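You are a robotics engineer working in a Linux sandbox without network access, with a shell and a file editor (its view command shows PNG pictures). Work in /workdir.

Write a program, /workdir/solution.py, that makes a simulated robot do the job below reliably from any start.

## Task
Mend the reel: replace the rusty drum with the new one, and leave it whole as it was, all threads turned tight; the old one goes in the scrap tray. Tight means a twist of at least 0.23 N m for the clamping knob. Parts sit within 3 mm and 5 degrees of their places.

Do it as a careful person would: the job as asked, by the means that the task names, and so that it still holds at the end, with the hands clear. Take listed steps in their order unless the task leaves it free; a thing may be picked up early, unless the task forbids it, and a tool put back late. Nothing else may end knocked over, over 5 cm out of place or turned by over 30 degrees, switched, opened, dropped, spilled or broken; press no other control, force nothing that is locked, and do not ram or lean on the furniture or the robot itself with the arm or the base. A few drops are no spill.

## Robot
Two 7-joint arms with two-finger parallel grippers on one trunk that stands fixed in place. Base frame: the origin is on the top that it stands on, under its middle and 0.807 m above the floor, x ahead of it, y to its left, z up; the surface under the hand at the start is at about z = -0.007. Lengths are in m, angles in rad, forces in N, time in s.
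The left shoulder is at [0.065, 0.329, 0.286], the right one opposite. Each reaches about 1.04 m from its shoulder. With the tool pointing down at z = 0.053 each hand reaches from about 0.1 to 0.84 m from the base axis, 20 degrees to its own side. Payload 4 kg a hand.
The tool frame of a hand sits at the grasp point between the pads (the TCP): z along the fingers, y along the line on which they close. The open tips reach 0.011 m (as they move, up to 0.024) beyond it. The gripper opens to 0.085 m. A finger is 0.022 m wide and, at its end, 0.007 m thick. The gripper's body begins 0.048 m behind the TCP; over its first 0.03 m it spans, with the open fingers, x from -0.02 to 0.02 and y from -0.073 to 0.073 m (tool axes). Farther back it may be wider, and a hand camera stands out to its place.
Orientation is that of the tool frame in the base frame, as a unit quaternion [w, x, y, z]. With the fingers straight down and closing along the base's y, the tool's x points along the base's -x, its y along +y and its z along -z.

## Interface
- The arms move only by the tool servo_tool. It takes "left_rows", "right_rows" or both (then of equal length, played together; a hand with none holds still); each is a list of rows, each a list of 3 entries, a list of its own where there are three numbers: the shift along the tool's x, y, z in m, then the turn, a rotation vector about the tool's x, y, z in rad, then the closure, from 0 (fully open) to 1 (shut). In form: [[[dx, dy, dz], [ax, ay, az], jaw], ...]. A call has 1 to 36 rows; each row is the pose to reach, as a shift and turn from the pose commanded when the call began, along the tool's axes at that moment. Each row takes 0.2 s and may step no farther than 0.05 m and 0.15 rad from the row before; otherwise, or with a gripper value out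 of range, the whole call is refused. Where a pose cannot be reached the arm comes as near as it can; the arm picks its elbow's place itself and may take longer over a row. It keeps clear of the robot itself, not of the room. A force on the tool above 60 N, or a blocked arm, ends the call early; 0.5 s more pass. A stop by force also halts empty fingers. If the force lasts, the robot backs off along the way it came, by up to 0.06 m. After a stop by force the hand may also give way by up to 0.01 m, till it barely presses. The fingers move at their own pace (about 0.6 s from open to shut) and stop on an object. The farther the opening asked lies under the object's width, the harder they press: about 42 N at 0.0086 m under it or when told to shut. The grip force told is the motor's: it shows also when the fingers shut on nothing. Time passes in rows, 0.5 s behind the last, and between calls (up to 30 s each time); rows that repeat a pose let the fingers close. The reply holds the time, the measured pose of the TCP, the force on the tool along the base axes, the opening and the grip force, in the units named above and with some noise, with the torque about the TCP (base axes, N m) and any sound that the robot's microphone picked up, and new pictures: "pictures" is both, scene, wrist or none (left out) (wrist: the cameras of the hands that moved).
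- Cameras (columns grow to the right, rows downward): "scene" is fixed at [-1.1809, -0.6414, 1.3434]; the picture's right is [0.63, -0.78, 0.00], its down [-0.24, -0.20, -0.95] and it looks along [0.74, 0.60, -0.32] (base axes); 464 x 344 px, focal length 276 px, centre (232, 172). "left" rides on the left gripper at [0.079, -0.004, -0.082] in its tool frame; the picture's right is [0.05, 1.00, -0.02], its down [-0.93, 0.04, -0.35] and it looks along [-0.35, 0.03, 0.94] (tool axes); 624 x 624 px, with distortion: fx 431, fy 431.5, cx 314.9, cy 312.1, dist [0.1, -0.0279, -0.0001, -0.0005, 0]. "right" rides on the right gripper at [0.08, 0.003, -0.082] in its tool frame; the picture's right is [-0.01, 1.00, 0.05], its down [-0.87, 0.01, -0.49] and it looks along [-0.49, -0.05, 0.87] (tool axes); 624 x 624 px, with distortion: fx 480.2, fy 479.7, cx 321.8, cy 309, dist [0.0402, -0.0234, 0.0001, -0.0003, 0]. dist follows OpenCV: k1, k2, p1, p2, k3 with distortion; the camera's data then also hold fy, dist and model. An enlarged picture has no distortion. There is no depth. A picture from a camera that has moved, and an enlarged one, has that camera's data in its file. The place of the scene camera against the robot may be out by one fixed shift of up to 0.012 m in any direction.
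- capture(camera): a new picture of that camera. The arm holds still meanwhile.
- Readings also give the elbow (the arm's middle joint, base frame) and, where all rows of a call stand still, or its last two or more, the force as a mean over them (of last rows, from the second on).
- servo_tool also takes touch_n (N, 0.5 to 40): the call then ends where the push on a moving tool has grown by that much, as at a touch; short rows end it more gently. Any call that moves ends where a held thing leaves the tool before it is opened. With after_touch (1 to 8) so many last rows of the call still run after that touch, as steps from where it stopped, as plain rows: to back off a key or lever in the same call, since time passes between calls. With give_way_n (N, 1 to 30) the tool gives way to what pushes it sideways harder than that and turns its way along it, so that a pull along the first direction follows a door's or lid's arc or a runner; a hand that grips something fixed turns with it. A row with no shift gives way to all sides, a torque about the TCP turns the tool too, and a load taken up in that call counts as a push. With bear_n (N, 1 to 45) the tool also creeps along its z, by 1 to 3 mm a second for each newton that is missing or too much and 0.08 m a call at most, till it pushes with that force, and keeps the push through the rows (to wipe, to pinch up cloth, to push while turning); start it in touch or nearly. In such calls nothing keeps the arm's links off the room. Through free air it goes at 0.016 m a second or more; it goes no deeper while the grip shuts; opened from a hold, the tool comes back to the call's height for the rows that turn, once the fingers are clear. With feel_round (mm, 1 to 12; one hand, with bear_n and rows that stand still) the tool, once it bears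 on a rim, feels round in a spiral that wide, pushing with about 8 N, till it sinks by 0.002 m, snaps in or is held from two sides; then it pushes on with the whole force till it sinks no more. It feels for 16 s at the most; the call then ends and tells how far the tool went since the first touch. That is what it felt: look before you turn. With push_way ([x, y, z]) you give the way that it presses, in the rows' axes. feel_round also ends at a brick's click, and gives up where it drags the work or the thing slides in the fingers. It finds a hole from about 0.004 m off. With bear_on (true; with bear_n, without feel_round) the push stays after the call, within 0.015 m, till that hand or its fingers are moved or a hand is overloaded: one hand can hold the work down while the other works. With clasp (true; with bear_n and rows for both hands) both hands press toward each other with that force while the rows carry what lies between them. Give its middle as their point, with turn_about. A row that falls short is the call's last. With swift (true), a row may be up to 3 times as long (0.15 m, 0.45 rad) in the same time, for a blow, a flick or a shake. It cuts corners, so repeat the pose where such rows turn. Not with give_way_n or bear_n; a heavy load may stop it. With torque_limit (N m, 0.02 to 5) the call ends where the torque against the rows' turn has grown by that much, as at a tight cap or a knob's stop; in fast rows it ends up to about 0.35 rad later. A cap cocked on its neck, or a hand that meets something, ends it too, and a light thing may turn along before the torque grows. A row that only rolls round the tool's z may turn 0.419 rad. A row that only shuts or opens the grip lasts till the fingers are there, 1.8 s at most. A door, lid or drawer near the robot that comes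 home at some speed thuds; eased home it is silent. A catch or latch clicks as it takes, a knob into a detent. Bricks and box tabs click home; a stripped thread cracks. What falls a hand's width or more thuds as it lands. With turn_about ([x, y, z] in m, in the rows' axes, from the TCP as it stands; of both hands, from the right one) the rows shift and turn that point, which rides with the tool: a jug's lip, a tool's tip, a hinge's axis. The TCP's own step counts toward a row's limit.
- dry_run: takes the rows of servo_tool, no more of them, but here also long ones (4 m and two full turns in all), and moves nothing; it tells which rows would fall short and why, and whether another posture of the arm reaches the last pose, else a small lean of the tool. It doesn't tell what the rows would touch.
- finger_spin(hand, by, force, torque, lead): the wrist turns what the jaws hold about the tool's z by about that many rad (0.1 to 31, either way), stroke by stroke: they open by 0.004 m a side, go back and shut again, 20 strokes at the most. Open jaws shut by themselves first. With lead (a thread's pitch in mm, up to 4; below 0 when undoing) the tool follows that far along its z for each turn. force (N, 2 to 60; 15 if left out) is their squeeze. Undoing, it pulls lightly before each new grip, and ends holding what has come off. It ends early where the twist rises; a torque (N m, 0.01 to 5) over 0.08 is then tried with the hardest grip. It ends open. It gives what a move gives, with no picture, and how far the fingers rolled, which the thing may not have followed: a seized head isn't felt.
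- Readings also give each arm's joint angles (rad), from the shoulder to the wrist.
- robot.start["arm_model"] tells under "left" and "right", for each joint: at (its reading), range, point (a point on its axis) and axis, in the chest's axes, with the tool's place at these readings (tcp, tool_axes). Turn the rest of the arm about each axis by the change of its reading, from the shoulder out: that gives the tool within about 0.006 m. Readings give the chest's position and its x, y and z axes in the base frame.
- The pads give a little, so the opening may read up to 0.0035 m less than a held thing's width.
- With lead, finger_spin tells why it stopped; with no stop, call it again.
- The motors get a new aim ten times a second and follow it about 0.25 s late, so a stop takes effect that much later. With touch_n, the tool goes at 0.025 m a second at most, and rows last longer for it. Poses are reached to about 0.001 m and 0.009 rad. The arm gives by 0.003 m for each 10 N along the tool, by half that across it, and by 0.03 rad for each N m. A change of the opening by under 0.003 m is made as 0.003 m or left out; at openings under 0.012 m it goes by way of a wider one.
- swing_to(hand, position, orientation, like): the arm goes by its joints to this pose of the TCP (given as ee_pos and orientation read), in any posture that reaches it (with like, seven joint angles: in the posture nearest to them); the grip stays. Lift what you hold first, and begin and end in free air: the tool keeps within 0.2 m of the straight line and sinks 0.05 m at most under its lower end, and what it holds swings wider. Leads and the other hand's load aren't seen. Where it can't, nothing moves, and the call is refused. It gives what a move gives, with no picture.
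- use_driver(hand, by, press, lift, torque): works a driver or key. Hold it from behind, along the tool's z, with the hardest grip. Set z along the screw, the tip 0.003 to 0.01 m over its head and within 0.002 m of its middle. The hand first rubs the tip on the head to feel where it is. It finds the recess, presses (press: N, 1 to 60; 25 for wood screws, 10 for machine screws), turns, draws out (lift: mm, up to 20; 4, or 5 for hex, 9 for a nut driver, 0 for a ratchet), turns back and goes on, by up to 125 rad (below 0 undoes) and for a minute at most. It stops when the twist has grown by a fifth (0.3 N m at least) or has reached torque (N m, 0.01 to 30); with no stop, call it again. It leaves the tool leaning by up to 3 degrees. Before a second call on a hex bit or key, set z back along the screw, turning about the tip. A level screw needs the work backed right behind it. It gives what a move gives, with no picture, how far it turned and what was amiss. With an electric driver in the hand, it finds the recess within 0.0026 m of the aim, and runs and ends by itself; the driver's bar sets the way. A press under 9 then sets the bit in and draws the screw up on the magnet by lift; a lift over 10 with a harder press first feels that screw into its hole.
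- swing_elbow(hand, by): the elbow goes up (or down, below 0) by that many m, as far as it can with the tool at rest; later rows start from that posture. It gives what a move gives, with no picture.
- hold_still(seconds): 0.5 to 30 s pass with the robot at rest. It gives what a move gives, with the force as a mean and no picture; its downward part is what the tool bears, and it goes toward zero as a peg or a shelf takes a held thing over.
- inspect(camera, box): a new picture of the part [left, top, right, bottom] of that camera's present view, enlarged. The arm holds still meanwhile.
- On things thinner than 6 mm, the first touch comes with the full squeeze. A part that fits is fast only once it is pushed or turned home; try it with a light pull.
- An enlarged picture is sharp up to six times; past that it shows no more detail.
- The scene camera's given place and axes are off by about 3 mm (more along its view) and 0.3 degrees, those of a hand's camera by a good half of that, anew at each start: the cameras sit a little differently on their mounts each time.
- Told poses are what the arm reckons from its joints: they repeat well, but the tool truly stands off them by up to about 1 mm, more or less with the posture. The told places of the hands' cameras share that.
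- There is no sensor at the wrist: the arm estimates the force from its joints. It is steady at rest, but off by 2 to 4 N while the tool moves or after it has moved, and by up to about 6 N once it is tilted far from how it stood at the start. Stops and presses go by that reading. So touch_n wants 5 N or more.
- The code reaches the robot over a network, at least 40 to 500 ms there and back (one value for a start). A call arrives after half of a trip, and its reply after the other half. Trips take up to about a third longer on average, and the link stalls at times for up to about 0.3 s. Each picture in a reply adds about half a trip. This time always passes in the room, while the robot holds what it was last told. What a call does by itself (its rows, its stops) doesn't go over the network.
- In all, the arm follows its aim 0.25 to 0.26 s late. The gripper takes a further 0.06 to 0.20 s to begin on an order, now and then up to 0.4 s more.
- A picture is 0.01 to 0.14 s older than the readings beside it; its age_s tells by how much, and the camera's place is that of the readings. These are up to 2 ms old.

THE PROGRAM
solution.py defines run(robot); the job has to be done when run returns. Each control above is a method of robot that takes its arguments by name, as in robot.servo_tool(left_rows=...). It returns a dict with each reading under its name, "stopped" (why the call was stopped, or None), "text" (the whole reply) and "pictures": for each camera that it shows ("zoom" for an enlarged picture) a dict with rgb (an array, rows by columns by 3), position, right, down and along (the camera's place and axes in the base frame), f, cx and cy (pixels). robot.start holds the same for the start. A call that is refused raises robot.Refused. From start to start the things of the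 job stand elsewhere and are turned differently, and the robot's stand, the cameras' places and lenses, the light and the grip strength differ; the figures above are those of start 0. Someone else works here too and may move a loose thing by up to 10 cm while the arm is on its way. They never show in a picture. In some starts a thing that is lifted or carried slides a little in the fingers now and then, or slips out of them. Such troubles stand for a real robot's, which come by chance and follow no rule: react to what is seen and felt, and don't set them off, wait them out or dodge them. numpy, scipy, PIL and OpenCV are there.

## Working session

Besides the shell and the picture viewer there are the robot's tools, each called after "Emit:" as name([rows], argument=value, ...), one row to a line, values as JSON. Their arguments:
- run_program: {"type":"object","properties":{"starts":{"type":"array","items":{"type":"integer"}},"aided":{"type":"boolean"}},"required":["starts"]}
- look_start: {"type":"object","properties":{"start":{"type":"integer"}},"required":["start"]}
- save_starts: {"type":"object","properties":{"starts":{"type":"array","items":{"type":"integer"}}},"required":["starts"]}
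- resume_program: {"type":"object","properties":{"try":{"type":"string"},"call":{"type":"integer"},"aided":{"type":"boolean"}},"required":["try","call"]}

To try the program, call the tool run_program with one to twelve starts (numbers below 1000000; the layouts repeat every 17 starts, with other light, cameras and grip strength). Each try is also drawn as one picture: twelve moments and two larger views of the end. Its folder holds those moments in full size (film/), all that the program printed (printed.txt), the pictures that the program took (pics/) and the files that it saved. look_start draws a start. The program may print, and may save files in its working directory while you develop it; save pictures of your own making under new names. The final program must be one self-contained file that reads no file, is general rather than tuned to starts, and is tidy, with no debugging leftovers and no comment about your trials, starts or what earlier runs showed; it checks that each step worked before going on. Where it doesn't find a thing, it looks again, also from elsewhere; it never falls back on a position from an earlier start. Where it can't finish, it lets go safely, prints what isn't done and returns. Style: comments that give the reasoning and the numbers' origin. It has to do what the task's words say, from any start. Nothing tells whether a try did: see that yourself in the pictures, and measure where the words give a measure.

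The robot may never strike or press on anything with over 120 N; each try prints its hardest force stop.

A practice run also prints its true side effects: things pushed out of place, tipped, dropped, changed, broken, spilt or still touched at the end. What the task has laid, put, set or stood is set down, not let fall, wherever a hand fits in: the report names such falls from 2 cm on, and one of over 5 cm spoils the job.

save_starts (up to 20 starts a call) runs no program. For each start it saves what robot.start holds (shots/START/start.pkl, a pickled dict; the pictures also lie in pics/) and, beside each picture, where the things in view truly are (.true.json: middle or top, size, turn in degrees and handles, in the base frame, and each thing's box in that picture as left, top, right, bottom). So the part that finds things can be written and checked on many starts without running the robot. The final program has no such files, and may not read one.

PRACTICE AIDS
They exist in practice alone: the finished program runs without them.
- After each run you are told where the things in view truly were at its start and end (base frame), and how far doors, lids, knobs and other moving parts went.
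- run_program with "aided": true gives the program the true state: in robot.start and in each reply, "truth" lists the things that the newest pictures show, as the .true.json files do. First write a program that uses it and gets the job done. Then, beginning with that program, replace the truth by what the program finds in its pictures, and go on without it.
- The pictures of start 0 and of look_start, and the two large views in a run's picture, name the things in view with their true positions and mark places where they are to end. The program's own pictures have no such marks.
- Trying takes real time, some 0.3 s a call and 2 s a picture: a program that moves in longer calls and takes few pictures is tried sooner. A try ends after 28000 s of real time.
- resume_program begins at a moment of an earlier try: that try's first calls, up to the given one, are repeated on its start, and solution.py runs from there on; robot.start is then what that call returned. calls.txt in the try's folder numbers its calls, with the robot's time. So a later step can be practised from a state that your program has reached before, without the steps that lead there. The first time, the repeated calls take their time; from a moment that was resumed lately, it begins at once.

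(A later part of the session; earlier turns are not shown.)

Emit:
run_program(starts=[51,52,57,58,59,61,63,64,65,56])

```text
start 51: the program ran to its end; ended at 980 s after 399 calls; force stops 0; side effects: none; picture: runs/030_start51/film.png
truly, at the start (base frame, m): reel frame middle [0.186, 0.057, 0.029], turned -72.0 degrees; new drum middle [0.205, -0.121, 0.009], turned 140.0 degrees; strap spool middle [0.186, 0.057, 0.03], turned -72.0 degrees; side plate middle [0.186, 0.057, 0.048], turned -72.0 degrees; reel scrap top [0.251, 0.337, -0.003], turned -113.0 degrees; reel leaflet middle [0.529, 0.03, 0.261], turned -90.0 degrees; punch lever middle [0.599, 0.463, 0.273], turned to -0.0 degrees (shut 0.0, open 60.0); leaflet riser middle [0.511, 0.031, 0.061], turned -90.0 degrees; scrap tray middle [0.251, 0.337, 0.008], turned -113.0 degrees; punch waste drawer middle [0.505, 0.464, 0.005], slid to 0.0 (shut 0.0, open 0.117); punch pins middle [0.609, 0.463, 0.068], slid to -0.0 (shut 0.0, open 0.015); heavy hole punch middle [0.541, 0.463, 0.044], turned -90.0 degrees; reel parts board middle [0.253, -0.233, 0.002], turned -89.0 degrees
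truly, at the end (base frame, m): reel frame middle [0.186, 0.055, 0.029], turned -72.0 degrees; strap spool middle [0.185, 0.055, 0.03], turned -72.0 degrees; side plate middle [0.186, 0.055, 0.048], turned -72.0 degrees; clamping knob middle [0.186, 0.055, 0.059], turned 126.0 degrees; rusty drum middle [0.253, 0.34, 0.005], turned -69.0 degrees; reel scrap top [0.251, 0.337, -0.003], turned -113.0 degrees; receipt pad middle [0.21, -0.57, -0.004], turned 93.0 degrees; calculator one key middle [0.201, -0.707, 0.01], slid to -0.0 (shut 0.0, open 0.002); calculator four key middle [0.23, -0.706, 0.013], slid to -0.0 (shut 0.0, open 0.002); calculator clear key middle [0.172, -0.709, 0.007], slid to -0.0 (shut 0.0, open 0.002); calculator seven key middle [0.259, -0.704, 0.016], slid to -0.0 (shut 0.0, open 0.002); calculator two key middle [0.203, -0.737, 0.01], slid to -0.0 (shut 0.0, open 0.002); calculator five key middle [0.232, -0.736, 0.013], slid to -0.0 (shut 0.0, open 0.002); calculator zero key middle [0.174, -0.739, 0.007], slid to -0.0 (shut 0.0, open 0.002); calculator eight key middle [0.261, -0.734, 0.016], slid to -0.0 (shut 0.0, open 0.002); small blue t-shirt middle [0.029, -0.74, 0.027], its own corners (two of the hem, then the upper outer ends) [[-0.051, -0.747, -0.005], [0.02, -0.736, -0.005], [0.077, -0.838, -0.006], [-0.026, -0.664, -0.006]], the middle of its top edge [0.115, -0.764, 0.001], 19% lying open
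truly, parts that move: punch lever turns from 0 (shut) to 60 (open) degrees: -0 at the start, -0 to -0 on the way, -0 at the end; punch waste drawer slides from 0 (shut) to 117 (open) mm: 0 at the start, 0 to 0 on the way, 0 at the end; punch pins slides from 0 (shut) to 15 (open) mm: -0 at the start, -0 to -0 on the way, -0 at the end; top left bench drawer slides from 0 (shut) to 450 (open) mm: 0 at the start, 0 to 0 on the way, 0 at the end; label roll lid turns from 0 (shut) to 100 (open) degrees: -0 at the start, -0 to -0 on the way, -0 at the end; postage label printer print button slides from 0 (shut) to 2 (open) mm: -0 at the start, -0 to -0 on the way, -0 at the end; postal scale tare button slides from 0 (shut) to 2 (open) mm: -0 at the start, -0 to -0 on the way, -0 at the end; calculator seven key slides from 0 (shut) to 2 (open) mm: -0 at the start, -0 to -0 on the way, -0 at the end
The reel is mended.
calls 399 pictures 52

start 52: the program ran to its end; ended at 933 s after 394 calls; force stops 0; side effects: none; picture: runs/030_start52/film.png
truly, at the start (base frame, m): reel frame middle [0.217, -0.054, 0.034], turned -111.0 degrees; new drum middle [0.355, -0.241, 0.015], turned 124.0 degrees; strap spool middle [0.217, -0.054, 0.035], turned -111.0 degrees; side plate middle [0.217, -0.054, 0.053], turned -111.0 degrees; clamping knob middle [0.217, -0.054, 0.063], turned 2.0 degrees; reel scrap top [0.281, 0.229, 0.004], turned -90.0 degrees; reel leaflet middle [0.633, -0.023, 0.267], turned -87.0 degrees; leaflet riser middle [0.615, -0.025, 0.067], turned -87.0 degrees; reel parts board middle [0.345, -0.311, 0.008], turned -106.0 degrees; label roll lid middle [0.67, -0.362, 0.094], turned to -0.0 degrees (shut 0.0, open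 100.0); postage label printer middle [0.625, -0.363, 0.044], turned -88.0 degrees; punch lever middle [0.635, 0.442, 0.283], turned to -0.0 degrees (shut 0.0, open 60.0); scrap tray middle [0.281, 0.229, 0.014], turned -90.0 degrees
truly, at the end (base frame, m): reel frame middle [0.217, -0.056, 0.034], turned -113.0 degrees; strap spool middle [0.218, -0.056, 0.035], turned -106.0 degrees; side plate middle [0.217, -0.056, 0.053], turned -113.0 degrees; clamping knob middle [0.217, -0.056, 0.063], turned -89.0 degrees; rusty drum middle [0.279, 0.225, 0.011], turned -90.0 degrees; reel scrap top [0.281, 0.229, 0.004], turned -90.0 degrees; receipt pad middle [0.282, -0.603, 0.002], turned -85.0 degrees; small blue t-shirt middle [0.106, -0.78, 0.034], its own corners (two of the hem, then the upper outer ends) [[0.027, -0.79, 0.001], [0.097, -0.776, 0.001], [0.158, -0.876, 0.001], [0.049, -0.705, 0.001]], the middle of its top edge [0.194, -0.801, 0.008], 19% lying open; calculator clear key middle [0.249, -0.744, 0.014], slid to -0.0 (shut 0.0, open 0.002); calculator one key middle [0.278, -0.741, 0.017], slid to -0.0 (shut 0.0, open 0.002); calculator four key middle [0.307, -0.738, 0.019], slid to -0.0 (shut 0.0, open 0.002); calculator zero key middle [0.252, -0.774, 0.014], slid to -0.0 (shut 0.0, open 0.002); calculator seven key middle [0.335, -0.736, 0.022], slid to -0.0 (shut 0.0, open 0.002); calculator two key middle [0.281, -0.771, 0.017], slid to -0.0 (shut 0.0, open 0.002); calculator five key middle [0.309, -0.768, 0.019], slid to -0.0 (shut 0.0, open 0.002); calculator equals key middle [0.255, -0.804, 0.014], slid to -0.0 (shut 0.0, open 0.002)
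truly, parts that move: label roll lid turns from 0 (shut) to 100 (open) degrees: -0 at the start, -0 to -0 on the way, -0 at the end; punch lever turns from 0 (shut) to 60 (open) degrees: -0 at the start, -0 to -0 on the way, -0 at the end; punch waste drawer slides from 0 (shut) to 118 (open) mm: 0 at the start, 0 to 0 on the way, 0 at the end; calculator seven key slides from 0 (shut) to 2 (open) mm: -0 at the start, -0 to -0 on the way, -0 at the end; calculator four key slides from 0 (shut) to 2 (open) mm: -0 at the start, -0 to -0 on the way, -0 at the end; calculator one key slides from 0 (shut) to 2 (open) mm: -0 at the start, -0 to -0 on the way, -0 at the end; calculator clear key slides from 0 (shut) to 2 (open) mm: -0 at the start, -0 to -0 on the way, -0 at the end; calculator zero key slides from 0 (shut) to 2 (open) mm: -0 at the start, -0 to -0 on the way, -0 at the end
The reel is mended.
calls 394 pictures 52

start 57: the program ran to its end; ended at 1063 s after 426 calls; force stops 0; side effects: none; picture: runs/030_start57/film.png
truly, at the start (base frame, m): reel frame middle [0.264, -0.072, 0.031], turned -64.0 degrees; new drum middle [0.251, -0.354, 0.012], turned -57.0 degrees; strap spool middle [0.264, -0.072, 0.032], turned -64.0 degrees; side plate middle [0.264, -0.072, 0.05], turned -64.0 degrees; clamping knob middle [0.264, -0.072, 0.062], turned 106.0 degrees; reel scrap top [0.305, 0.206, 0.0], turned -104.0 degrees; reel leaflet middle [0.612, -0.065, 0.264], turned -93.0 degrees; leaflet riser middle [0.593, -0.064, 0.064], turned -93.0 degrees; reel parts board middle [0.278, -0.332, 0.005], turned -114.0 degrees; scrap tray middle [0.305, 0.206, 0.01], turned -104.0 degrees; punch lever middle [0.676, 0.391,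 0.277], turned to -0.0 degrees (shut 0.0, open 60.0); label roll lid middle [0.651, -0.414, 0.095], turned to -0.0 degrees (shut 0.0, open 100.0); postage label printer middle [0.605, -0.411, 0.043], turned -93.0 degrees; punch waste drawer middle [0.583, 0.396, 0.009], slid to 0.0 (shut 0.0, open 0.117)
truly, at the end (base frame, m): reel frame middle [0.259, -0.072, 0.031], turned -70.0 degrees; strap spool middle [0.26, -0.073, 0.032], turned -8.0 degrees; side plate middle [0.259, -0.073, 0.05], turned -69.0 degrees; clamping knob middle [0.259, -0.072, 0.06], turned 37.0 degrees; rusty drum middle [0.302, 0.2, 0.008], turned -85.0 degrees; reel scrap top [0.305, 0.207, 0.0], turned -104.0 degrees; receipt pad middle [0.244, -0.624, -0.001], turned -90.0 degrees; calculator clear key middle [0.2, -0.762, 0.011], slid to -0.0 (shut 0.0, open 0.002); calculator one key middle [0.229, -0.761, 0.014], slid to -0.0 (shut 0.0, open 0.002); calculator four key middle [0.258, -0.761, 0.016], slid to -0.0 (shut 0.0, open 0.002); calculator seven key middle [0.287, -0.76, 0.019], slid to -0.0 (shut 0.0, open 0.002); small blue t-shirt middle [0.055, -0.786, 0.031], its own corners (two of the hem, then the upper outer ends) [[-0.025, -0.79, -0.002], [0.046, -0.782, -0.002], [0.099, -0.886, -0.002], [0.004, -0.708, -0.002]], the middle of its top edge [0.141, -0.814, 0.005], 19% lying open; calculator zero key middle [0.2, -0.792, 0.011], slid to -0.0 (shut 0.0, open 0.002); calculator two key middle [0.229, -0.791, 0.014], slid to -0.0 (shut 0.0, open 0.002); calculator five key middle [0.258, -0.791, 0.016], slid to -0.0 (shut 0.0, open 0.002); calculator eight key middle [0.287, -0.79, 0.019], slid to -0.0 (shut 0.0, open 0.002)
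truly, parts that move: punch lever turns from 0 (shut) to 60 (open) degrees: -0 at the start, -0 to -0 on the way, -0 at the end; label roll lid turns from 0 (shut) to 100 (open) degrees: -0 at the start, -0 to -0 on the way, -0 at the end; punch waste drawer slides from 0 (shut) to 117 (open) mm: 0 at the start, 0 to 0 on the way, 0 at the end; postal scale tare button slides from 0 (shut) to 2 (open) mm: -0 at the start, -0 to -0 on the way, -0 at the end; calculator clear key slides from 0 (shut) to 2 (open) mm: -0 at the start, -0 to -0 on the way, -0 at the end; calculator one key slides from 0 (shut) to 2 (open) mm: -0 at the start, -0 to -0 on the way, -0 at the end; calculator four key slides from 0 (shut) to 2 (open) mm: -0 at the start, -0 to -0 on the way, -0 at the end; calculator seven key slides from 0 (shut) to 2 (open) mm: -0 at the start, -0 to -0 on the way, -0 at the end
the fingers shut to 0.018 m, not on the spool; trying again
the spool was not where it had been; trying again
The reel is mended.
calls 426 pictures 55

start 58: the program ran to its end; ended at 1098 s after 447 calls; force stops 0; side effects: none; picture: runs/030_start58/film.png
truly, at the start (base frame, m): reel frame middle [0.272, 0.27, 0.029], turned -95.0 degrees; new drum middle [0.221, -0.056, 0.009], turned 120.0 degrees; strap spool middle [0.272, 0.27, 0.03], turned -95.0 degrees; side plate middle [0.272, 0.27, 0.049], turned -95.0 degrees; clamping knob middle [0.272, 0.27, 0.059], turned -95.0 degrees; reel scrap top [0.325, 0.513, -0.002], turned -90.0 degrees; punch lever middle [0.696, 0.639, 0.267], turned to -0.0 degrees (shut 0.0, open 60.0); reel leaflet middle [0.598, 0.175, 0.261], turned -98.0 degrees; scrap tray middle [0.325, 0.513, 0.008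], turned -90.0 degrees; punch waste drawer middle [0.606, 0.648, 0.005], slid to 0.0 (shut 0.0, open 0.114); leaflet riser middle [0.58, 0.177, 0.061], turned -98.0 degrees; punch pins middle [0.707, 0.638, 0.067], slid to -0.0 (shut 0.0, open 0.015); reel parts board middle [0.293, -0.09, 0.003], turned -96.0 degrees; heavy hole punch middle [0.641, 0.644, 0.043], turned -95.0 degrees; postage label printer print button middle [0.56, -0.183, 0.084], slid to -0.0 (shut 0.0, open 0.002); label roll lid middle [0.636, -0.164, 0.087], turned to -0.0 degrees (shut 0.0, open 100.0)
truly, at the end (base frame, m): reel frame middle [0.263, 0.267, 0.029], turned -96.0 degrees; strap spool middle [0.263, 0.267, 0.03], turned -95.0 degrees; side plate middle [0.263, 0.267, 0.049], turned -96.0 degrees; clamping knob middle [0.263, 0.267, 0.059], turned 25.0 degrees; rusty drum middle [0.325, 0.518, 0.006], turned 75.0 degrees; reel scrap top [0.325, 0.513, -0.002], turned -90.0 degrees; calculator minus key middle [0.2, -0.583, 0.011], slid to -0.0 (shut 0.0, open 0.002); calculator three key middle [0.2, -0.553, 0.011], slid to -0.0 (shut 0.0, open 0.002); calculator plus key middle [0.171, -0.582, 0.008], slid to -0.0 (shut 0.0, open 0.002); calculator equals key middle [0.171, -0.552, 0.008], slid to -0.0 (shut 0.0, open 0.002); calculator times key middle [0.229, -0.584, 0.014], slid to -0.0 (shut 0.0, open 0.002); calculator six key middle [0.229, -0.554, 0.014], slid to -0.0 (shut 0.0, open 0.002); calculator two key middle [0.201, -0.523, 0.011], slid to -0.0 (shut 0.0, open 0.002); calculator zero key middle [0.172, -0.522, 0.008], slid to -0.0 (shut 0.0, open 0.002); calculator five key middle [0.23, -0.524, 0.014], slid to -0.0 (shut 0.0, open 0.002); calculator divide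 key middle [0.258, -0.584, 0.017], slid to -0.0 (shut 0.0, open 0.002)
truly, parts that move: punch lever turns from 0 (shut) to 60 (open) degrees: -0 at the start, -0 to -0 on the way, -0 at the end; punch waste drawer slides from 0 (shut) to 114 (open) mm: 0 at the start, 0 to 0 on the way, 0 at the end; punch pins slides from 0 (shut) to 15 (open) mm: -0 at the start, -0 to -0 on the way, -0 at the end; postage label printer print button slides from 0 (shut) to 2 (open) mm: -0 at the start, -0 to -0 on the way, -0 at the end; label roll lid turns from 0 (shut) to 100 (open) degrees: -0 at the start, -0 to -0 on the way, -0 at the end; calculator eight key slides from 0 (shut) to 2 (open) mm: -0 at the start, -0 to -0 on the way, -0 at the end; calculator four key slides from 0 (shut) to 2 (open) mm: -0 at the start, -0 to -0 on the way, -0 at the end; calculator seven key slides from 0 (shut) to 2 (open) mm: -0 at the start, -0 to -0 on the way, -0 at the end
the new drum does not sit in its place; trying again
The reel is mended.
calls 447 pictures 57

start 59: the program ran to its end; ended at 974 s after 395 calls; force stops 0; side effects: none; picture: runs/030_start59/film.png
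truly, at the start (base frame, m): reel frame middle [0.179, -0.03, 0.028], turned -88.0 degrees; strap spool middle [0.179, -0.03, 0.028], turned -88.0 degrees; side plate middle [0.179, -0.03, 0.047], turned -88.0 degrees; reel scrap top [0.299, 0.214, -0.003], turned -98.0 degrees; reel leaflet middle [0.561, -0.087, 0.26], turned -96.0 degrees; leaflet riser middle [0.542, -0.085, 0.06], turned -96.0 degrees; scrap tray middle [0.299, 0.214, 0.006], turned -98.0 degrees; postage label printer print button middle [0.538, -0.454, 0.084], slid to -0.0 (shut 0.0, open 0.002); label roll lid middle [0.614, -0.433, 0.087], turned to -0.0 degrees (shut 0.0, open 100.0); reel parts board middle [0.251, -0.334, 0.001], turned -78.0 degrees; postage label printer middle [0.57, -0.43, 0.038], turned -94.0 degrees; punch lever middle [0.655, 0.371, 0.265], turned to -0.0 degrees (shut 0.0, open 60.0)
truly, at the end (base frame, m): reel frame middle [0.172, -0.027, 0.028], turned -93.0 degrees; strap spool middle [0.172, -0.027, 0.028], turned -99.0 degrees; side plate middle [0.172, -0.028, 0.047], turned -93.0 degrees; clamping knob middle [0.172, -0.027, 0.057], turned 157.0 degrees; receipt pad middle [0.205, -0.635, -0.005], turned -91.0 degrees; calculator one key middle [0.187, -0.772, 0.01], slid to -0.0 (shut 0.0, open 0.002); calculator four key middle [0.216, -0.772, 0.013], slid to -0.0 (shut 0.0, open 0.002); calculator clear key middle [0.158, -0.772, 0.007], slid to -0.0 (shut 0.0, open 0.002); calculator seven key middle [0.245, -0.772, 0.016], slid to -0.0 (shut 0.0, open 0.002); calculator two key middle [0.187, -0.802, 0.01], slid to -0.0 (shut 0.0, open 0.002); calculator five key middle [0.216, -0.802, 0.013], slid to -0.0 (shut 0.0, open 0.002); calculator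 zero key middle [0.158, -0.802, 0.007], slid to -0.0 (shut 0.0, open 0.002); calculator eight key middle [0.245, -0.802, 0.016], slid to -0.0 (shut 0.0, open 0.002); small blue t-shirt middle [0.013, -0.794, 0.027], its own corners (two of the hem, then the upper outer ends) [[-0.067, -0.796, -0.006], [0.005, -0.789, -0.006], [0.055, -0.894, -0.006], [-0.036, -0.714, -0.006]], the middle of its top edge [0.098, -0.823, 0.001], 19% lying open; calculator three key middle [0.187, -0.832, 0.01], slid to -0.0 (shut 0.0, open 0.002); calculator six key middle [0.216, -0.832, 0.013], slid to -0.0 (shut 0.0, open 0.002)
truly, parts that move: postage label printer print button slides from 0 (shut) to 2 (open) mm: -0 at the start, -0 to -0 on the way, -0 at the end; label roll lid turns from 0 (shut) to 100 (open) degrees: -0 at the start, -0 to -0 on the way, -0 at the end; punch lever turns from 0 (shut) to 60 (open) degrees: -0 at the start, -0 to -0 on the way, -0 at the end; punch waste drawer slides from 0 (shut) to 113 (open) mm: 0 at the start, 0 to 0 on the way, 0 at the end; calculator one key slides from 0 (shut) to 2 (open) mm: -0 at the start, -0 to -0 on the way, -0 at the end; calculator four key slides from 0 (shut) to 2 (open) mm: -0 at the start, -0 to -0 on the way, -0 at the end; calculator clear key slides from 0 (shut) to 2 (open) mm: -0 at the start, -0 to -0 on the way, -0 at the end; calculator seven key slides from 0 (shut) to 2 (open) mm: -0 at the start, -0 to -0 on the way, -0 at the end
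The reel is mended.
calls 395 pictures 52

start 61: the program ran to its end; ended at 1224 s after 457 calls; force stops 0; side effects: none; picture: runs/030_start61/film.png
truly, at the start (base frame, m): reel frame middle [0.308, 0.295, 0.027], turned -118.0 degrees; new drum middle [0.345, 0.146, 0.007], turned 0.0 degrees; strap spool middle [0.308, 0.295, 0.028], turned -118.0 degrees; side plate middle [0.308, 0.295, 0.046], turned -118.0 degrees; clamping knob middle [0.308, 0.295, 0.058], turned 68.0 degrees; reel leaflet middle [0.545, 0.29, 0.258], turned -85.0 degrees; reel parts board middle [0.302, 0.033, 0.0], turned -89.0 degrees; postage label printer print button middle [0.562, -0.098, 0.087], slid to -0.0 (shut 0.0, open 0.002); punch lever middle [0.54, 0.737, 0.259], turned to -0.0 degrees (shut 0.0, open 60.0); label roll lid middle [0.638, -0.062, 0.091], turned to -0.0 degrees (shut 0.0, open 100.0); leaflet riser middle [0.526, 0.288, 0.058], turned -85.0 degrees; postage label printer middle [0.591, -0.067, 0.038], turned -84.0 degrees; scrap tray middle [0.182, 0.502, 0.005], turned -63.0 degrees; punch pins middle [0.55, 0.738, 0.062], slid to -0.0 (shut 0.0, open 0.014); postage label printer plug middle [0.752, -0.131, 0.16], turned -84.0 degrees; punch waste drawer middle [0.451, 0.728, 0.002], slid to 0.0 (shut 0.0, open 0.112)
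truly, at the end (base frame, m): reel frame middle [0.315, 0.295, 0.027], turned -113.0 degrees; strap spool middle [0.315, 0.295, 0.028], turned -105.0 degrees; side plate middle [0.315, 0.295, 0.046], turned -113.0 degrees; clamping knob middle [0.315, 0.295, 0.057], turned 4.0 degrees; small blue t-shirt middle [0.103, -0.519, 0.025], its own corners (two of the hem, then the upper outer ends) [[0.024, -0.535, -0.008], [0.094, -0.516, -0.008], [0.161, -0.611, -0.008], [0.041, -0.449, -0.008]], the middle of its top edge [0.192, -0.534, -0.001], 19% lying open; calculator plus key middle [0.258, -0.562, 0.005], slid to -0.0 (shut 0.0, open 0.002); scrap tray middle [0.182, 0.502, 0.005], turned -63.0 degrees; calculator equals key middle [0.253, -0.533, 0.005], slid to -0.0 (shut 0.0, open 0.002); calculator zero key middle [0.248, -0.503, 0.005], slid to -0.0 (shut 0.0, open 0.002); calculator minus key middle [0.287, -0.557, 0.008], slid to -0.0 (shut 0.0, open 0.002); calculator three key middle [0.281, -0.528, 0.008], slid to -0.0 (shut 0.0, open 0.002); calculator clear key middle [0.243, -0.474, 0.005], slid to -0.0 (shut 0.0, open 0.002); calculator two key middle [0.276, -0.498, 0.008], slid to -0.0 (shut 0.0, open 0.002); calculator times key middle [0.315, -0.553, 0.011], slid to -0.0 (shut 0.0, open 0.002); calculator six key middle [0.31, -0.523, 0.011], slid to -0.0 (shut 0.0, open 0.002); calculator one key middle [0.271, -0.469, 0.008], slid to -0.0 (shut 0.0, open 0.002)
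truly, parts that move: postage label printer print button slides from 0 (shut) to 2 (open) mm: -0 at the start, -0 to -0 on the way, -0 at the end; punch lever turns from 0 (shut) to 60 (open) degrees: -0 at the start, -0 to -0 on the way, -0 at the end; label roll lid turns from 0 (shut) to 100 (open) degrees: -0 at the start, -0 to -0 on the way, -0 at the end; punch pins slides from 0 (shut) to 14 (open) mm: -0 at the start, -0 to -0 on the way, -0 at the end; punch waste drawer slides from 0 (shut) to 112 (open) mm: 0 at the start, 0 to 0 on the way, 0 at the end; postal scale tare button slides from 0 (shut) to 2 (open) mm: -0 at the start, -0 to -0 on the way, -0 at the end; calculator seven key slides from 0 (shut) to 2 (open) mm: -0 at the start, -0 to -0 on the way, -0 at the end; calculator four key slides from 0 (shut) to 2 (open) mm: -0 at the start, -0 to -0 on the way, -0 at the end
the part slipped out of the fingers; trying again
The reel is mended.
calls 457 pictures 54

start 63: the program ran to its end; ended at 1063 s after 401 calls; force stops 0; side effects: none; picture: runs/030_start63/film.png
truly, at the start (base frame, m): reel frame middle [0.25, -0.054, 0.034], turned -55.0 degrees; new drum middle [0.251, -0.242, 0.015], turned -163.0 degrees; strap spool middle [0.25, -0.054, 0.035], turned -55.0 degrees; side plate middle [0.25, -0.054, 0.053], turned -55.0 degrees; clamping knob middle [0.25, -0.054, 0.064], turned -180.0 degrees; reel scrap top [0.239, 0.249, 0.004], turned -85.0 degrees; reel leaflet middle [0.552, -0.101, 0.267], turned -99.0 degrees; leaflet riser middle [0.534, -0.098, 0.067], turned -99.0 degrees; reel parts board middle [0.24, -0.319, 0.008], turned -105.0 degrees; postage label printer print button middle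 [0.491, -0.492, 0.09], slid to -0.0 (shut 0.0, open 0.002); punch lever middle [0.644, 0.327, 0.271], turned to -0.0 degrees (shut 0.0, open 60.0); scrap tray middle [0.239, 0.249, 0.015], turned -85.0 degrees; label roll lid middle [0.567, -0.475, 0.093], turned to -0.0 degrees (shut 0.0, open 100.0); alkaline battery middle [0.003, -0.184, 0.006], turned -51.0 degrees; postage label printer middle [0.523, -0.47, 0.044], turned -96.0 degrees
truly, at the end (base frame, m): reel frame middle [0.242, -0.054, 0.034], turned -61.0 degrees; strap spool middle [0.243, -0.054, 0.035], turned -60.0 degrees; side plate middle [0.243, -0.054, 0.053], turned -61.0 degrees; clamping knob middle [0.242, -0.054, 0.063], turned -92.0 degrees; rusty drum middle [0.238, 0.251, 0.012], turned -84.0 degrees; reel scrap top [0.239, 0.249, 0.004], turned -85.0 degrees; receipt pad middle [0.15, -0.659, 0.002], turned -93.0 degrees; calculator seven key middle [0.184, -0.797, 0.023], slid to -0.0 (shut 0.0, open 0.002); calculator four key middle [0.155, -0.796, 0.02], slid to -0.0 (shut 0.0, open 0.002); calculator one key middle [0.126, -0.795, 0.017], slid to -0.0 (shut 0.0, open 0.002); calculator clear key middle [0.097, -0.794, 0.014], slid to -0.0 (shut 0.0, open 0.002); calculator eight key middle [0.183, -0.827, 0.023], slid to -0.0 (shut 0.0, open 0.002); calculator five key middle [0.154, -0.826, 0.02], slid to -0.0 (shut 0.0, open 0.002); postal scale tare button middle [0.365, -0.749, 0.027], slid to -0.0 (shut 0.0, open 0.002); calculator two key middle [0.125, -0.825, 0.017], slid to -0.0 (shut 0.0, open 0.002); calculator zero key middle [0.096, -0.824, 0.014], slid to -0.0 (shut 0.0, open 0.002)
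truly, parts that move: postage label printer print button slides from 0 (shut) to 2 (open) mm: -0 at the start, -0 to -0 on the way, -0 at the end; punch lever turns from 0 (shut) to 60 (open) degrees: -0 at the start, -0 to -0 on the way, -0 at the end; label roll lid turns from 0 (shut) to 100 (open) degrees: -0 at the start, -0 to -0 on the way, -0 at the end; punch waste drawer slides from 0 (shut) to 113 (open) mm: 0 at the start, 0 to 0 on the way, 0 at the end; calculator seven key slides from 0 (shut) to 2 (open) mm: -0 at the start, -0 to -0 on the way, -0 at the end; calculator four key slides from 0 (shut) to 2 (open) mm: -0 at the start, -0 to -0 on the way, -0 at the end; calculator one key slides from 0 (shut) to 2 (open) mm: -0 at the start, -0 to -0 on the way, -0 at the end; calculator clear key slides from 0 (shut) to 2 (open) mm: -0 at the start, -0 to -0 on the way, -0 at the end
The reel is mended.
calls 401 pictures 52

start 64: the program ran to its end; ended at 1088 s after 410 calls; force stops 0; side effects: none; picture: runs/030_start64/film.png
truly, at the start (base frame, m): reel frame middle [0.287, 0.272, 0.027], turned -135.0 degrees; new drum middle [0.267, -0.011, 0.008], turned 144.0 degrees; strap spool middle [0.287, 0.272, 0.028], turned -135.0 degrees; side plate middle [0.287, 0.272, 0.046], turned -135.0 degrees; clamping knob middle [0.287, 0.272, 0.056], turned -3.0 degrees; reel scrap top [0.271, 0.496, -0.003], turned -91.0 degrees; punch lever middle [0.693, 0.637, 0.274], turned to -0.0 degrees (shut 0.0, open 60.0); reel leaflet middle [0.61, 0.191, 0.26], turned -103.0 degrees; leaflet riser middle [0.592, 0.195, 0.06], turned -103.0 degrees; reel parts board middle [0.276, -0.059, 0.001], turned -89.0 degrees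; punch waste drawer middle [0.599, 0.646, 0.005], slid to 0.0 (shut 0.0, open 0.117); punch pins middle [0.703, 0.636, 0.068], slid to -0.0 (shut 0.0, open 0.015); heavy hole punch middle [0.635, 0.643, 0.044], turned -96.0 degrees; postage label printer print button middle [0.546, -0.184, 0.087], slid to -0.0 (shut 0.0, open 0.002); scrap tray middle [0.271, 0.496, 0.007], turned -91.0 degrees; label roll lid middle [0.625, -0.165, 0.09], turned to -0.0 degrees (shut 0.0, open 100.0)
truly, at the end (base frame, m): reel frame middle [0.283, 0.272, 0.027], turned -137.0 degrees; strap spool middle [0.283, 0.272, 0.028], turned -110.0 degrees; side plate middle [0.283, 0.272, 0.046], turned -137.0 degrees; clamping knob middle [0.283, 0.272, 0.056], turned 42.0 degrees; reel scrap top [0.271, 0.496, -0.003], turned -91.0 degrees; calculator minus key middle [0.183, -0.58, 0.01], slid to -0.0 (shut 0.0, open 0.002); calculator times key middle [0.212, -0.581, 0.013], slid to -0.0 (shut 0.0, open 0.002); calculator three key middle [0.184, -0.55, 0.01], slid to -0.0 (shut 0.0, open 0.002); calculator six key middle [0.213, -0.551, 0.013], slid to -0.0 (shut 0.0, open 0.002); calculator plus key middle [0.154, -0.58, 0.007], slid to -0.0 (shut 0.0, open 0.002); calculator divide key middle [0.241, -0.582, 0.016], slid to -0.0 (shut 0.0, open 0.002); calculator equals key middle [0.155, -0.55, 0.007], slid to -0.0 (shut 0.0, open 0.002); calculator nine key middle [0.242, -0.552, 0.016], slid to -0.0 (shut 0.0, open 0.002); calculator two key middle [0.185, -0.52, 0.01], slid to -0.0 (shut 0.0, open 0.002); calculator five key middle [0.214, -0.521, 0.013], slid to -0.0 (shut 0.0, open 0.002); calculator zero key middle [0.156, -0.52, 0.007], slid to -0.0 (shut 0.0, open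 0.002)
truly, parts that move: punch lever turns from 0 (shut) to 60 (open) degrees: -0 at the start, -0 to -0 on the way, -0 at the end; punch waste drawer slides from 0 (shut) to 117 (open) mm: 0 at the start, 0 to 0 on the way, 0 at the end; punch pins slides from 0 (shut) to 15 (open) mm: -0 at the start, -0 to -0 on the way, -0 at the end; postage label printer print button slides from 0 (shut) to 2 (open) mm: -0 at the start, -0 to -0 on the way, -0 at the end; label roll lid turns from 0 (shut) to 100 (open) degrees: -0 at the start, -0 to -0 on the way, -0 at the end; postal scale tare button slides from 0 (shut) to 2 (open) mm: -0 at the start, -0 to -0 on the way, -0 at the end; calculator one key slides from 0 (shut) to 2 (open) mm: -0 at the start, -0 to -0 on the way, -0 at the end; calculator eight key slides from 0 (shut) to 2 (open) mm: -0 at the start, -0 to -0 on the way, -0 at the end
the fingers shut to 0.019 m, not on the spool; trying again
the spool was not where it had been; trying again
The reel is mended.
calls 410 pictures 54

start 65: the program ran to its end; ended at 969 s after 416 calls; force stops 0; side effects: none; picture: runs/030_start65/film.png
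truly, at the start (base frame, m): 
truly, at the end (base frame, m): reel frame middle [0.231, 0.351, 0.027], turned -80.0 degrees; strap spool middle [0.231, 0.351, 0.027], turned 138.0 degrees; side plate middle [0.23, 0.351, 0.046], turned -80.0 degrees; clamping knob middle [0.231, 0.351, 0.056], turned 73.0 degrees; calculator minus key middle [0.194, -0.553, 0.008], slid to -0.0 (shut 0.0, open 0.002); calculator times key middle [0.223, -0.552, 0.011], slid to -0.0 (shut 0.0, open 0.002); calculator plus key middle [0.165, -0.554, 0.005], slid to -0.0 (shut 0.0, open 0.002); calculator three key middle [0.193, -0.523, 0.008], slid to -0.0 (shut 0.0, open 0.002); calculator six key middle [0.222, -0.522, 0.011], slid to -0.0 (shut 0.0, open 0.002); calculator equals key middle [0.164, -0.524, 0.005], slid to -0.0 (shut 0.0, open 0.002); calculator divide key middle [0.252, -0.551, 0.014], slid to -0.0 (shut 0.0, open 0.002); calculator nine key middle [0.251, -0.521, 0.014], slid to -0.0 (shut 0.0, open 0.002); calculator two key middle [0.192, -0.493, 0.008], slid to -0.0 (shut 0.0, open 0.002); calculator five key middle [0.221, -0.492, 0.011], slid to -0.0 (shut 0.0, open 0.002); calculator zero key middle [0.163, -0.495, 0.005], slid to -0.0 (shut 0.0, open 0.002); calculator eight key middle [0.25, -0.491, 0.014], slid to -0.0 (shut 0.0, open 0.002)
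truly, parts that move: postage label printer print button slides from 0 (shut) to 2 (open) mm: -0 at the start, -0 to -0 on the way, -0 at the end; label roll lid turns from 0 (shut) to 100 (open) degrees: -0 at the start, -0 to -0 on the way, -0 at the end; calculator seven key slides from 0 (shut) to 2 (open) mm: -0 at the start, -0 to -0 on the way, -0 at the end; calculator eight key slides from 0 (shut) to 2 (open) mm: -0 at the start, -0 to -0 on the way, -0 at the end; calculator nine key slides from 0 (shut) to 2 (open) mm: -0 at the start, -0 to -0 on the way, -0 at the end; postal scale tare button slides from 0 (shut) to 2 (open) mm: -0 at the start, -0 to -0 on the way, -0 at the end; calculator six key slides from 0 (shut) to 2 (open) mm: -0 at the start, -0 to -0 on the way, -0 at the end; calculator divide key slides from 0 (shut) to 2 (open) mm: -0 at the start, -0 to -0 on the way, -0 at the end
the fingers shut to 0.021 m, not on the knob; trying again
the knob was not where it had been; trying again
The reel is mended.
calls 416 pictures 54

start 56: the program ran to its end; ended at 1023 s after 419 calls; force stops 0; side effects: none; picture: runs/030_start56/film.png
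truly, at the start (base frame, m): reel frame middle [0.318, -0.041, 0.027], turned -52.0 degrees; new drum middle [0.316, -0.299, 0.008], turned 56.0 degrees; strap spool middle [0.318, -0.041, 0.028], turned -52.0 degrees; side plate middle [0.318, -0.041, 0.045], turned -52.0 degrees; clamping knob middle [0.318, -0.041, 0.055], turned -52.0 degrees; reel scrap top [0.232, 0.204, -0.003], turned -73.0 degrees; reel leaflet middle [0.578, -0.079, 0.261], turned -86.0 degrees; leaflet riser middle [0.559, -0.08, 0.06], turned -86.0 degrees; postage label printer print button middle [0.614, -0.47, 0.088], slid to -0.0 (shut 0.0, open 0.002); label roll lid middle [0.689, -0.438, 0.091], turned to -0.0 degrees (shut 0.0, open 100.0); punch lever middle [0.626, 0.364, 0.269], turned to -0.0 degrees (shut 0.0, open 60.0); scrap tray middle [0.232, 0.204, 0.006], turned -73.0 degrees; postage label printer middle [0.643, -0.441, 0.039], turned -87.0 degrees; reel parts board middle [0.284, -0.335, 0.001], turned -85.0 degrees
truly, at the end (base frame, m): reel frame middle [0.32, -0.041, 0.027], turned -50.0 degrees; strap spool middle [0.32, -0.041, 0.028], turned -50.0 degrees; side plate middle [0.32, -0.041, 0.045], turned -49.0 degrees; clamping knob middle [0.32, -0.041, 0.055], turned -115.0 degrees; rusty drum middle [0.232, 0.204, 0.004], turned -72.0 degrees; reel scrap top [0.232, 0.204, -0.003], turned -73.0 degrees; receipt pad middle [0.308, -0.692, -0.005], turned -84.0 degrees; reel parts board middle [0.284, -0.335, 0.001], turned -85.0 degrees; small blue t-shirt middle [0.137, -0.873, 0.027], its own corners (two of the hem, then the upper outer ends) [[0.058, -0.886, -0.006], [0.129, -0.87, -0.006], [0.192, -0.968, -0.006], [0.078, -0.801, -0.006]],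 the middle of its top edge [0.226, -0.892, 0.001], 19% lying open
truly, parts that move: postage label printer print button slides from 0 (shut) to 2 (open) mm: -0 at the start, -0 to -0 on the way, -0 at the end; label roll lid turns from 0 (shut) to 100 (open) degrees: -0 at the start, -0 to -0 on the way, -0 at the end; punch lever turns from 0 (shut) to 60 (open) degrees: -0 at the start, -0 to -0 on the way, -0 at the end; punch waste drawer slides from 0 (shut) to 115 (open) mm: 0 at the start, 0 to 0 on the way, 0 at the end; calculator clear key slides from 0 (shut) to 2 (open) mm: -0 at the start, -0 to -0 on the way, -0 at the end; middle left bench drawer slides from 0 (shut) to 450 (open) mm: 0 at the start, 0 to 0 on the way, 0 at the end; calculator one key slides from 0 (shut) to 2 (open) mm: -0 at the start, -0 to -0 on the way, -0 at the end; calculator four key slides from 0 (shut) to 2 (open) mm: -0 at the start, -0 to -0 on the way, -0 at the end
The reel is mended.
calls 419 pictures 52
```

```bash
cd /workdir; ls; ls dev dev/src; ls -d runs/* 2>/dev/null | tail -5; wc -l dev/src/*.py
```

```text
__pycache__
dev
pics
runs
shots
solution.py
start0
dev:
base.py
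build.sh
c1.py
e1.py
e10.py
e2.py
e3.py
e4.py
e5.py
e6.py
e7.py
e8.py
e9.py
e9h.py
ed.py
geo.py
hook.py
layouts.pkl
layouts.py
mont.py
par.sh
short.py
src
t.py
t_cal.py
t_cal2.py
t_drift.py
t_elbow.py
t_elmax.py
t_frame.py
t_knobz.py
t_lift.py
t_log.py
t_plan.py
t_rows.py
t_show.py
t_survey.py
t_turn.py
util.py
vdev.py
why.py
x1.py

dev/src:
a_head.py
b_arm.py
c_shapes.py
d_view.py
e_bench.py
f_handle.py
g_job.py
runs/030_start59
runs/030_start61
runs/030_start63
runs/030_start64
runs/030_start65
   63 dev/src/a_head.py
  211 dev/src/b_arm.py
  135 dev/src/c_shapes.py
  221 dev/src/d_view.py
  279 dev/src/e_bench.py
  347 dev/src/f_handle.py
  203 dev/src/g_job.py
 1459 total
```

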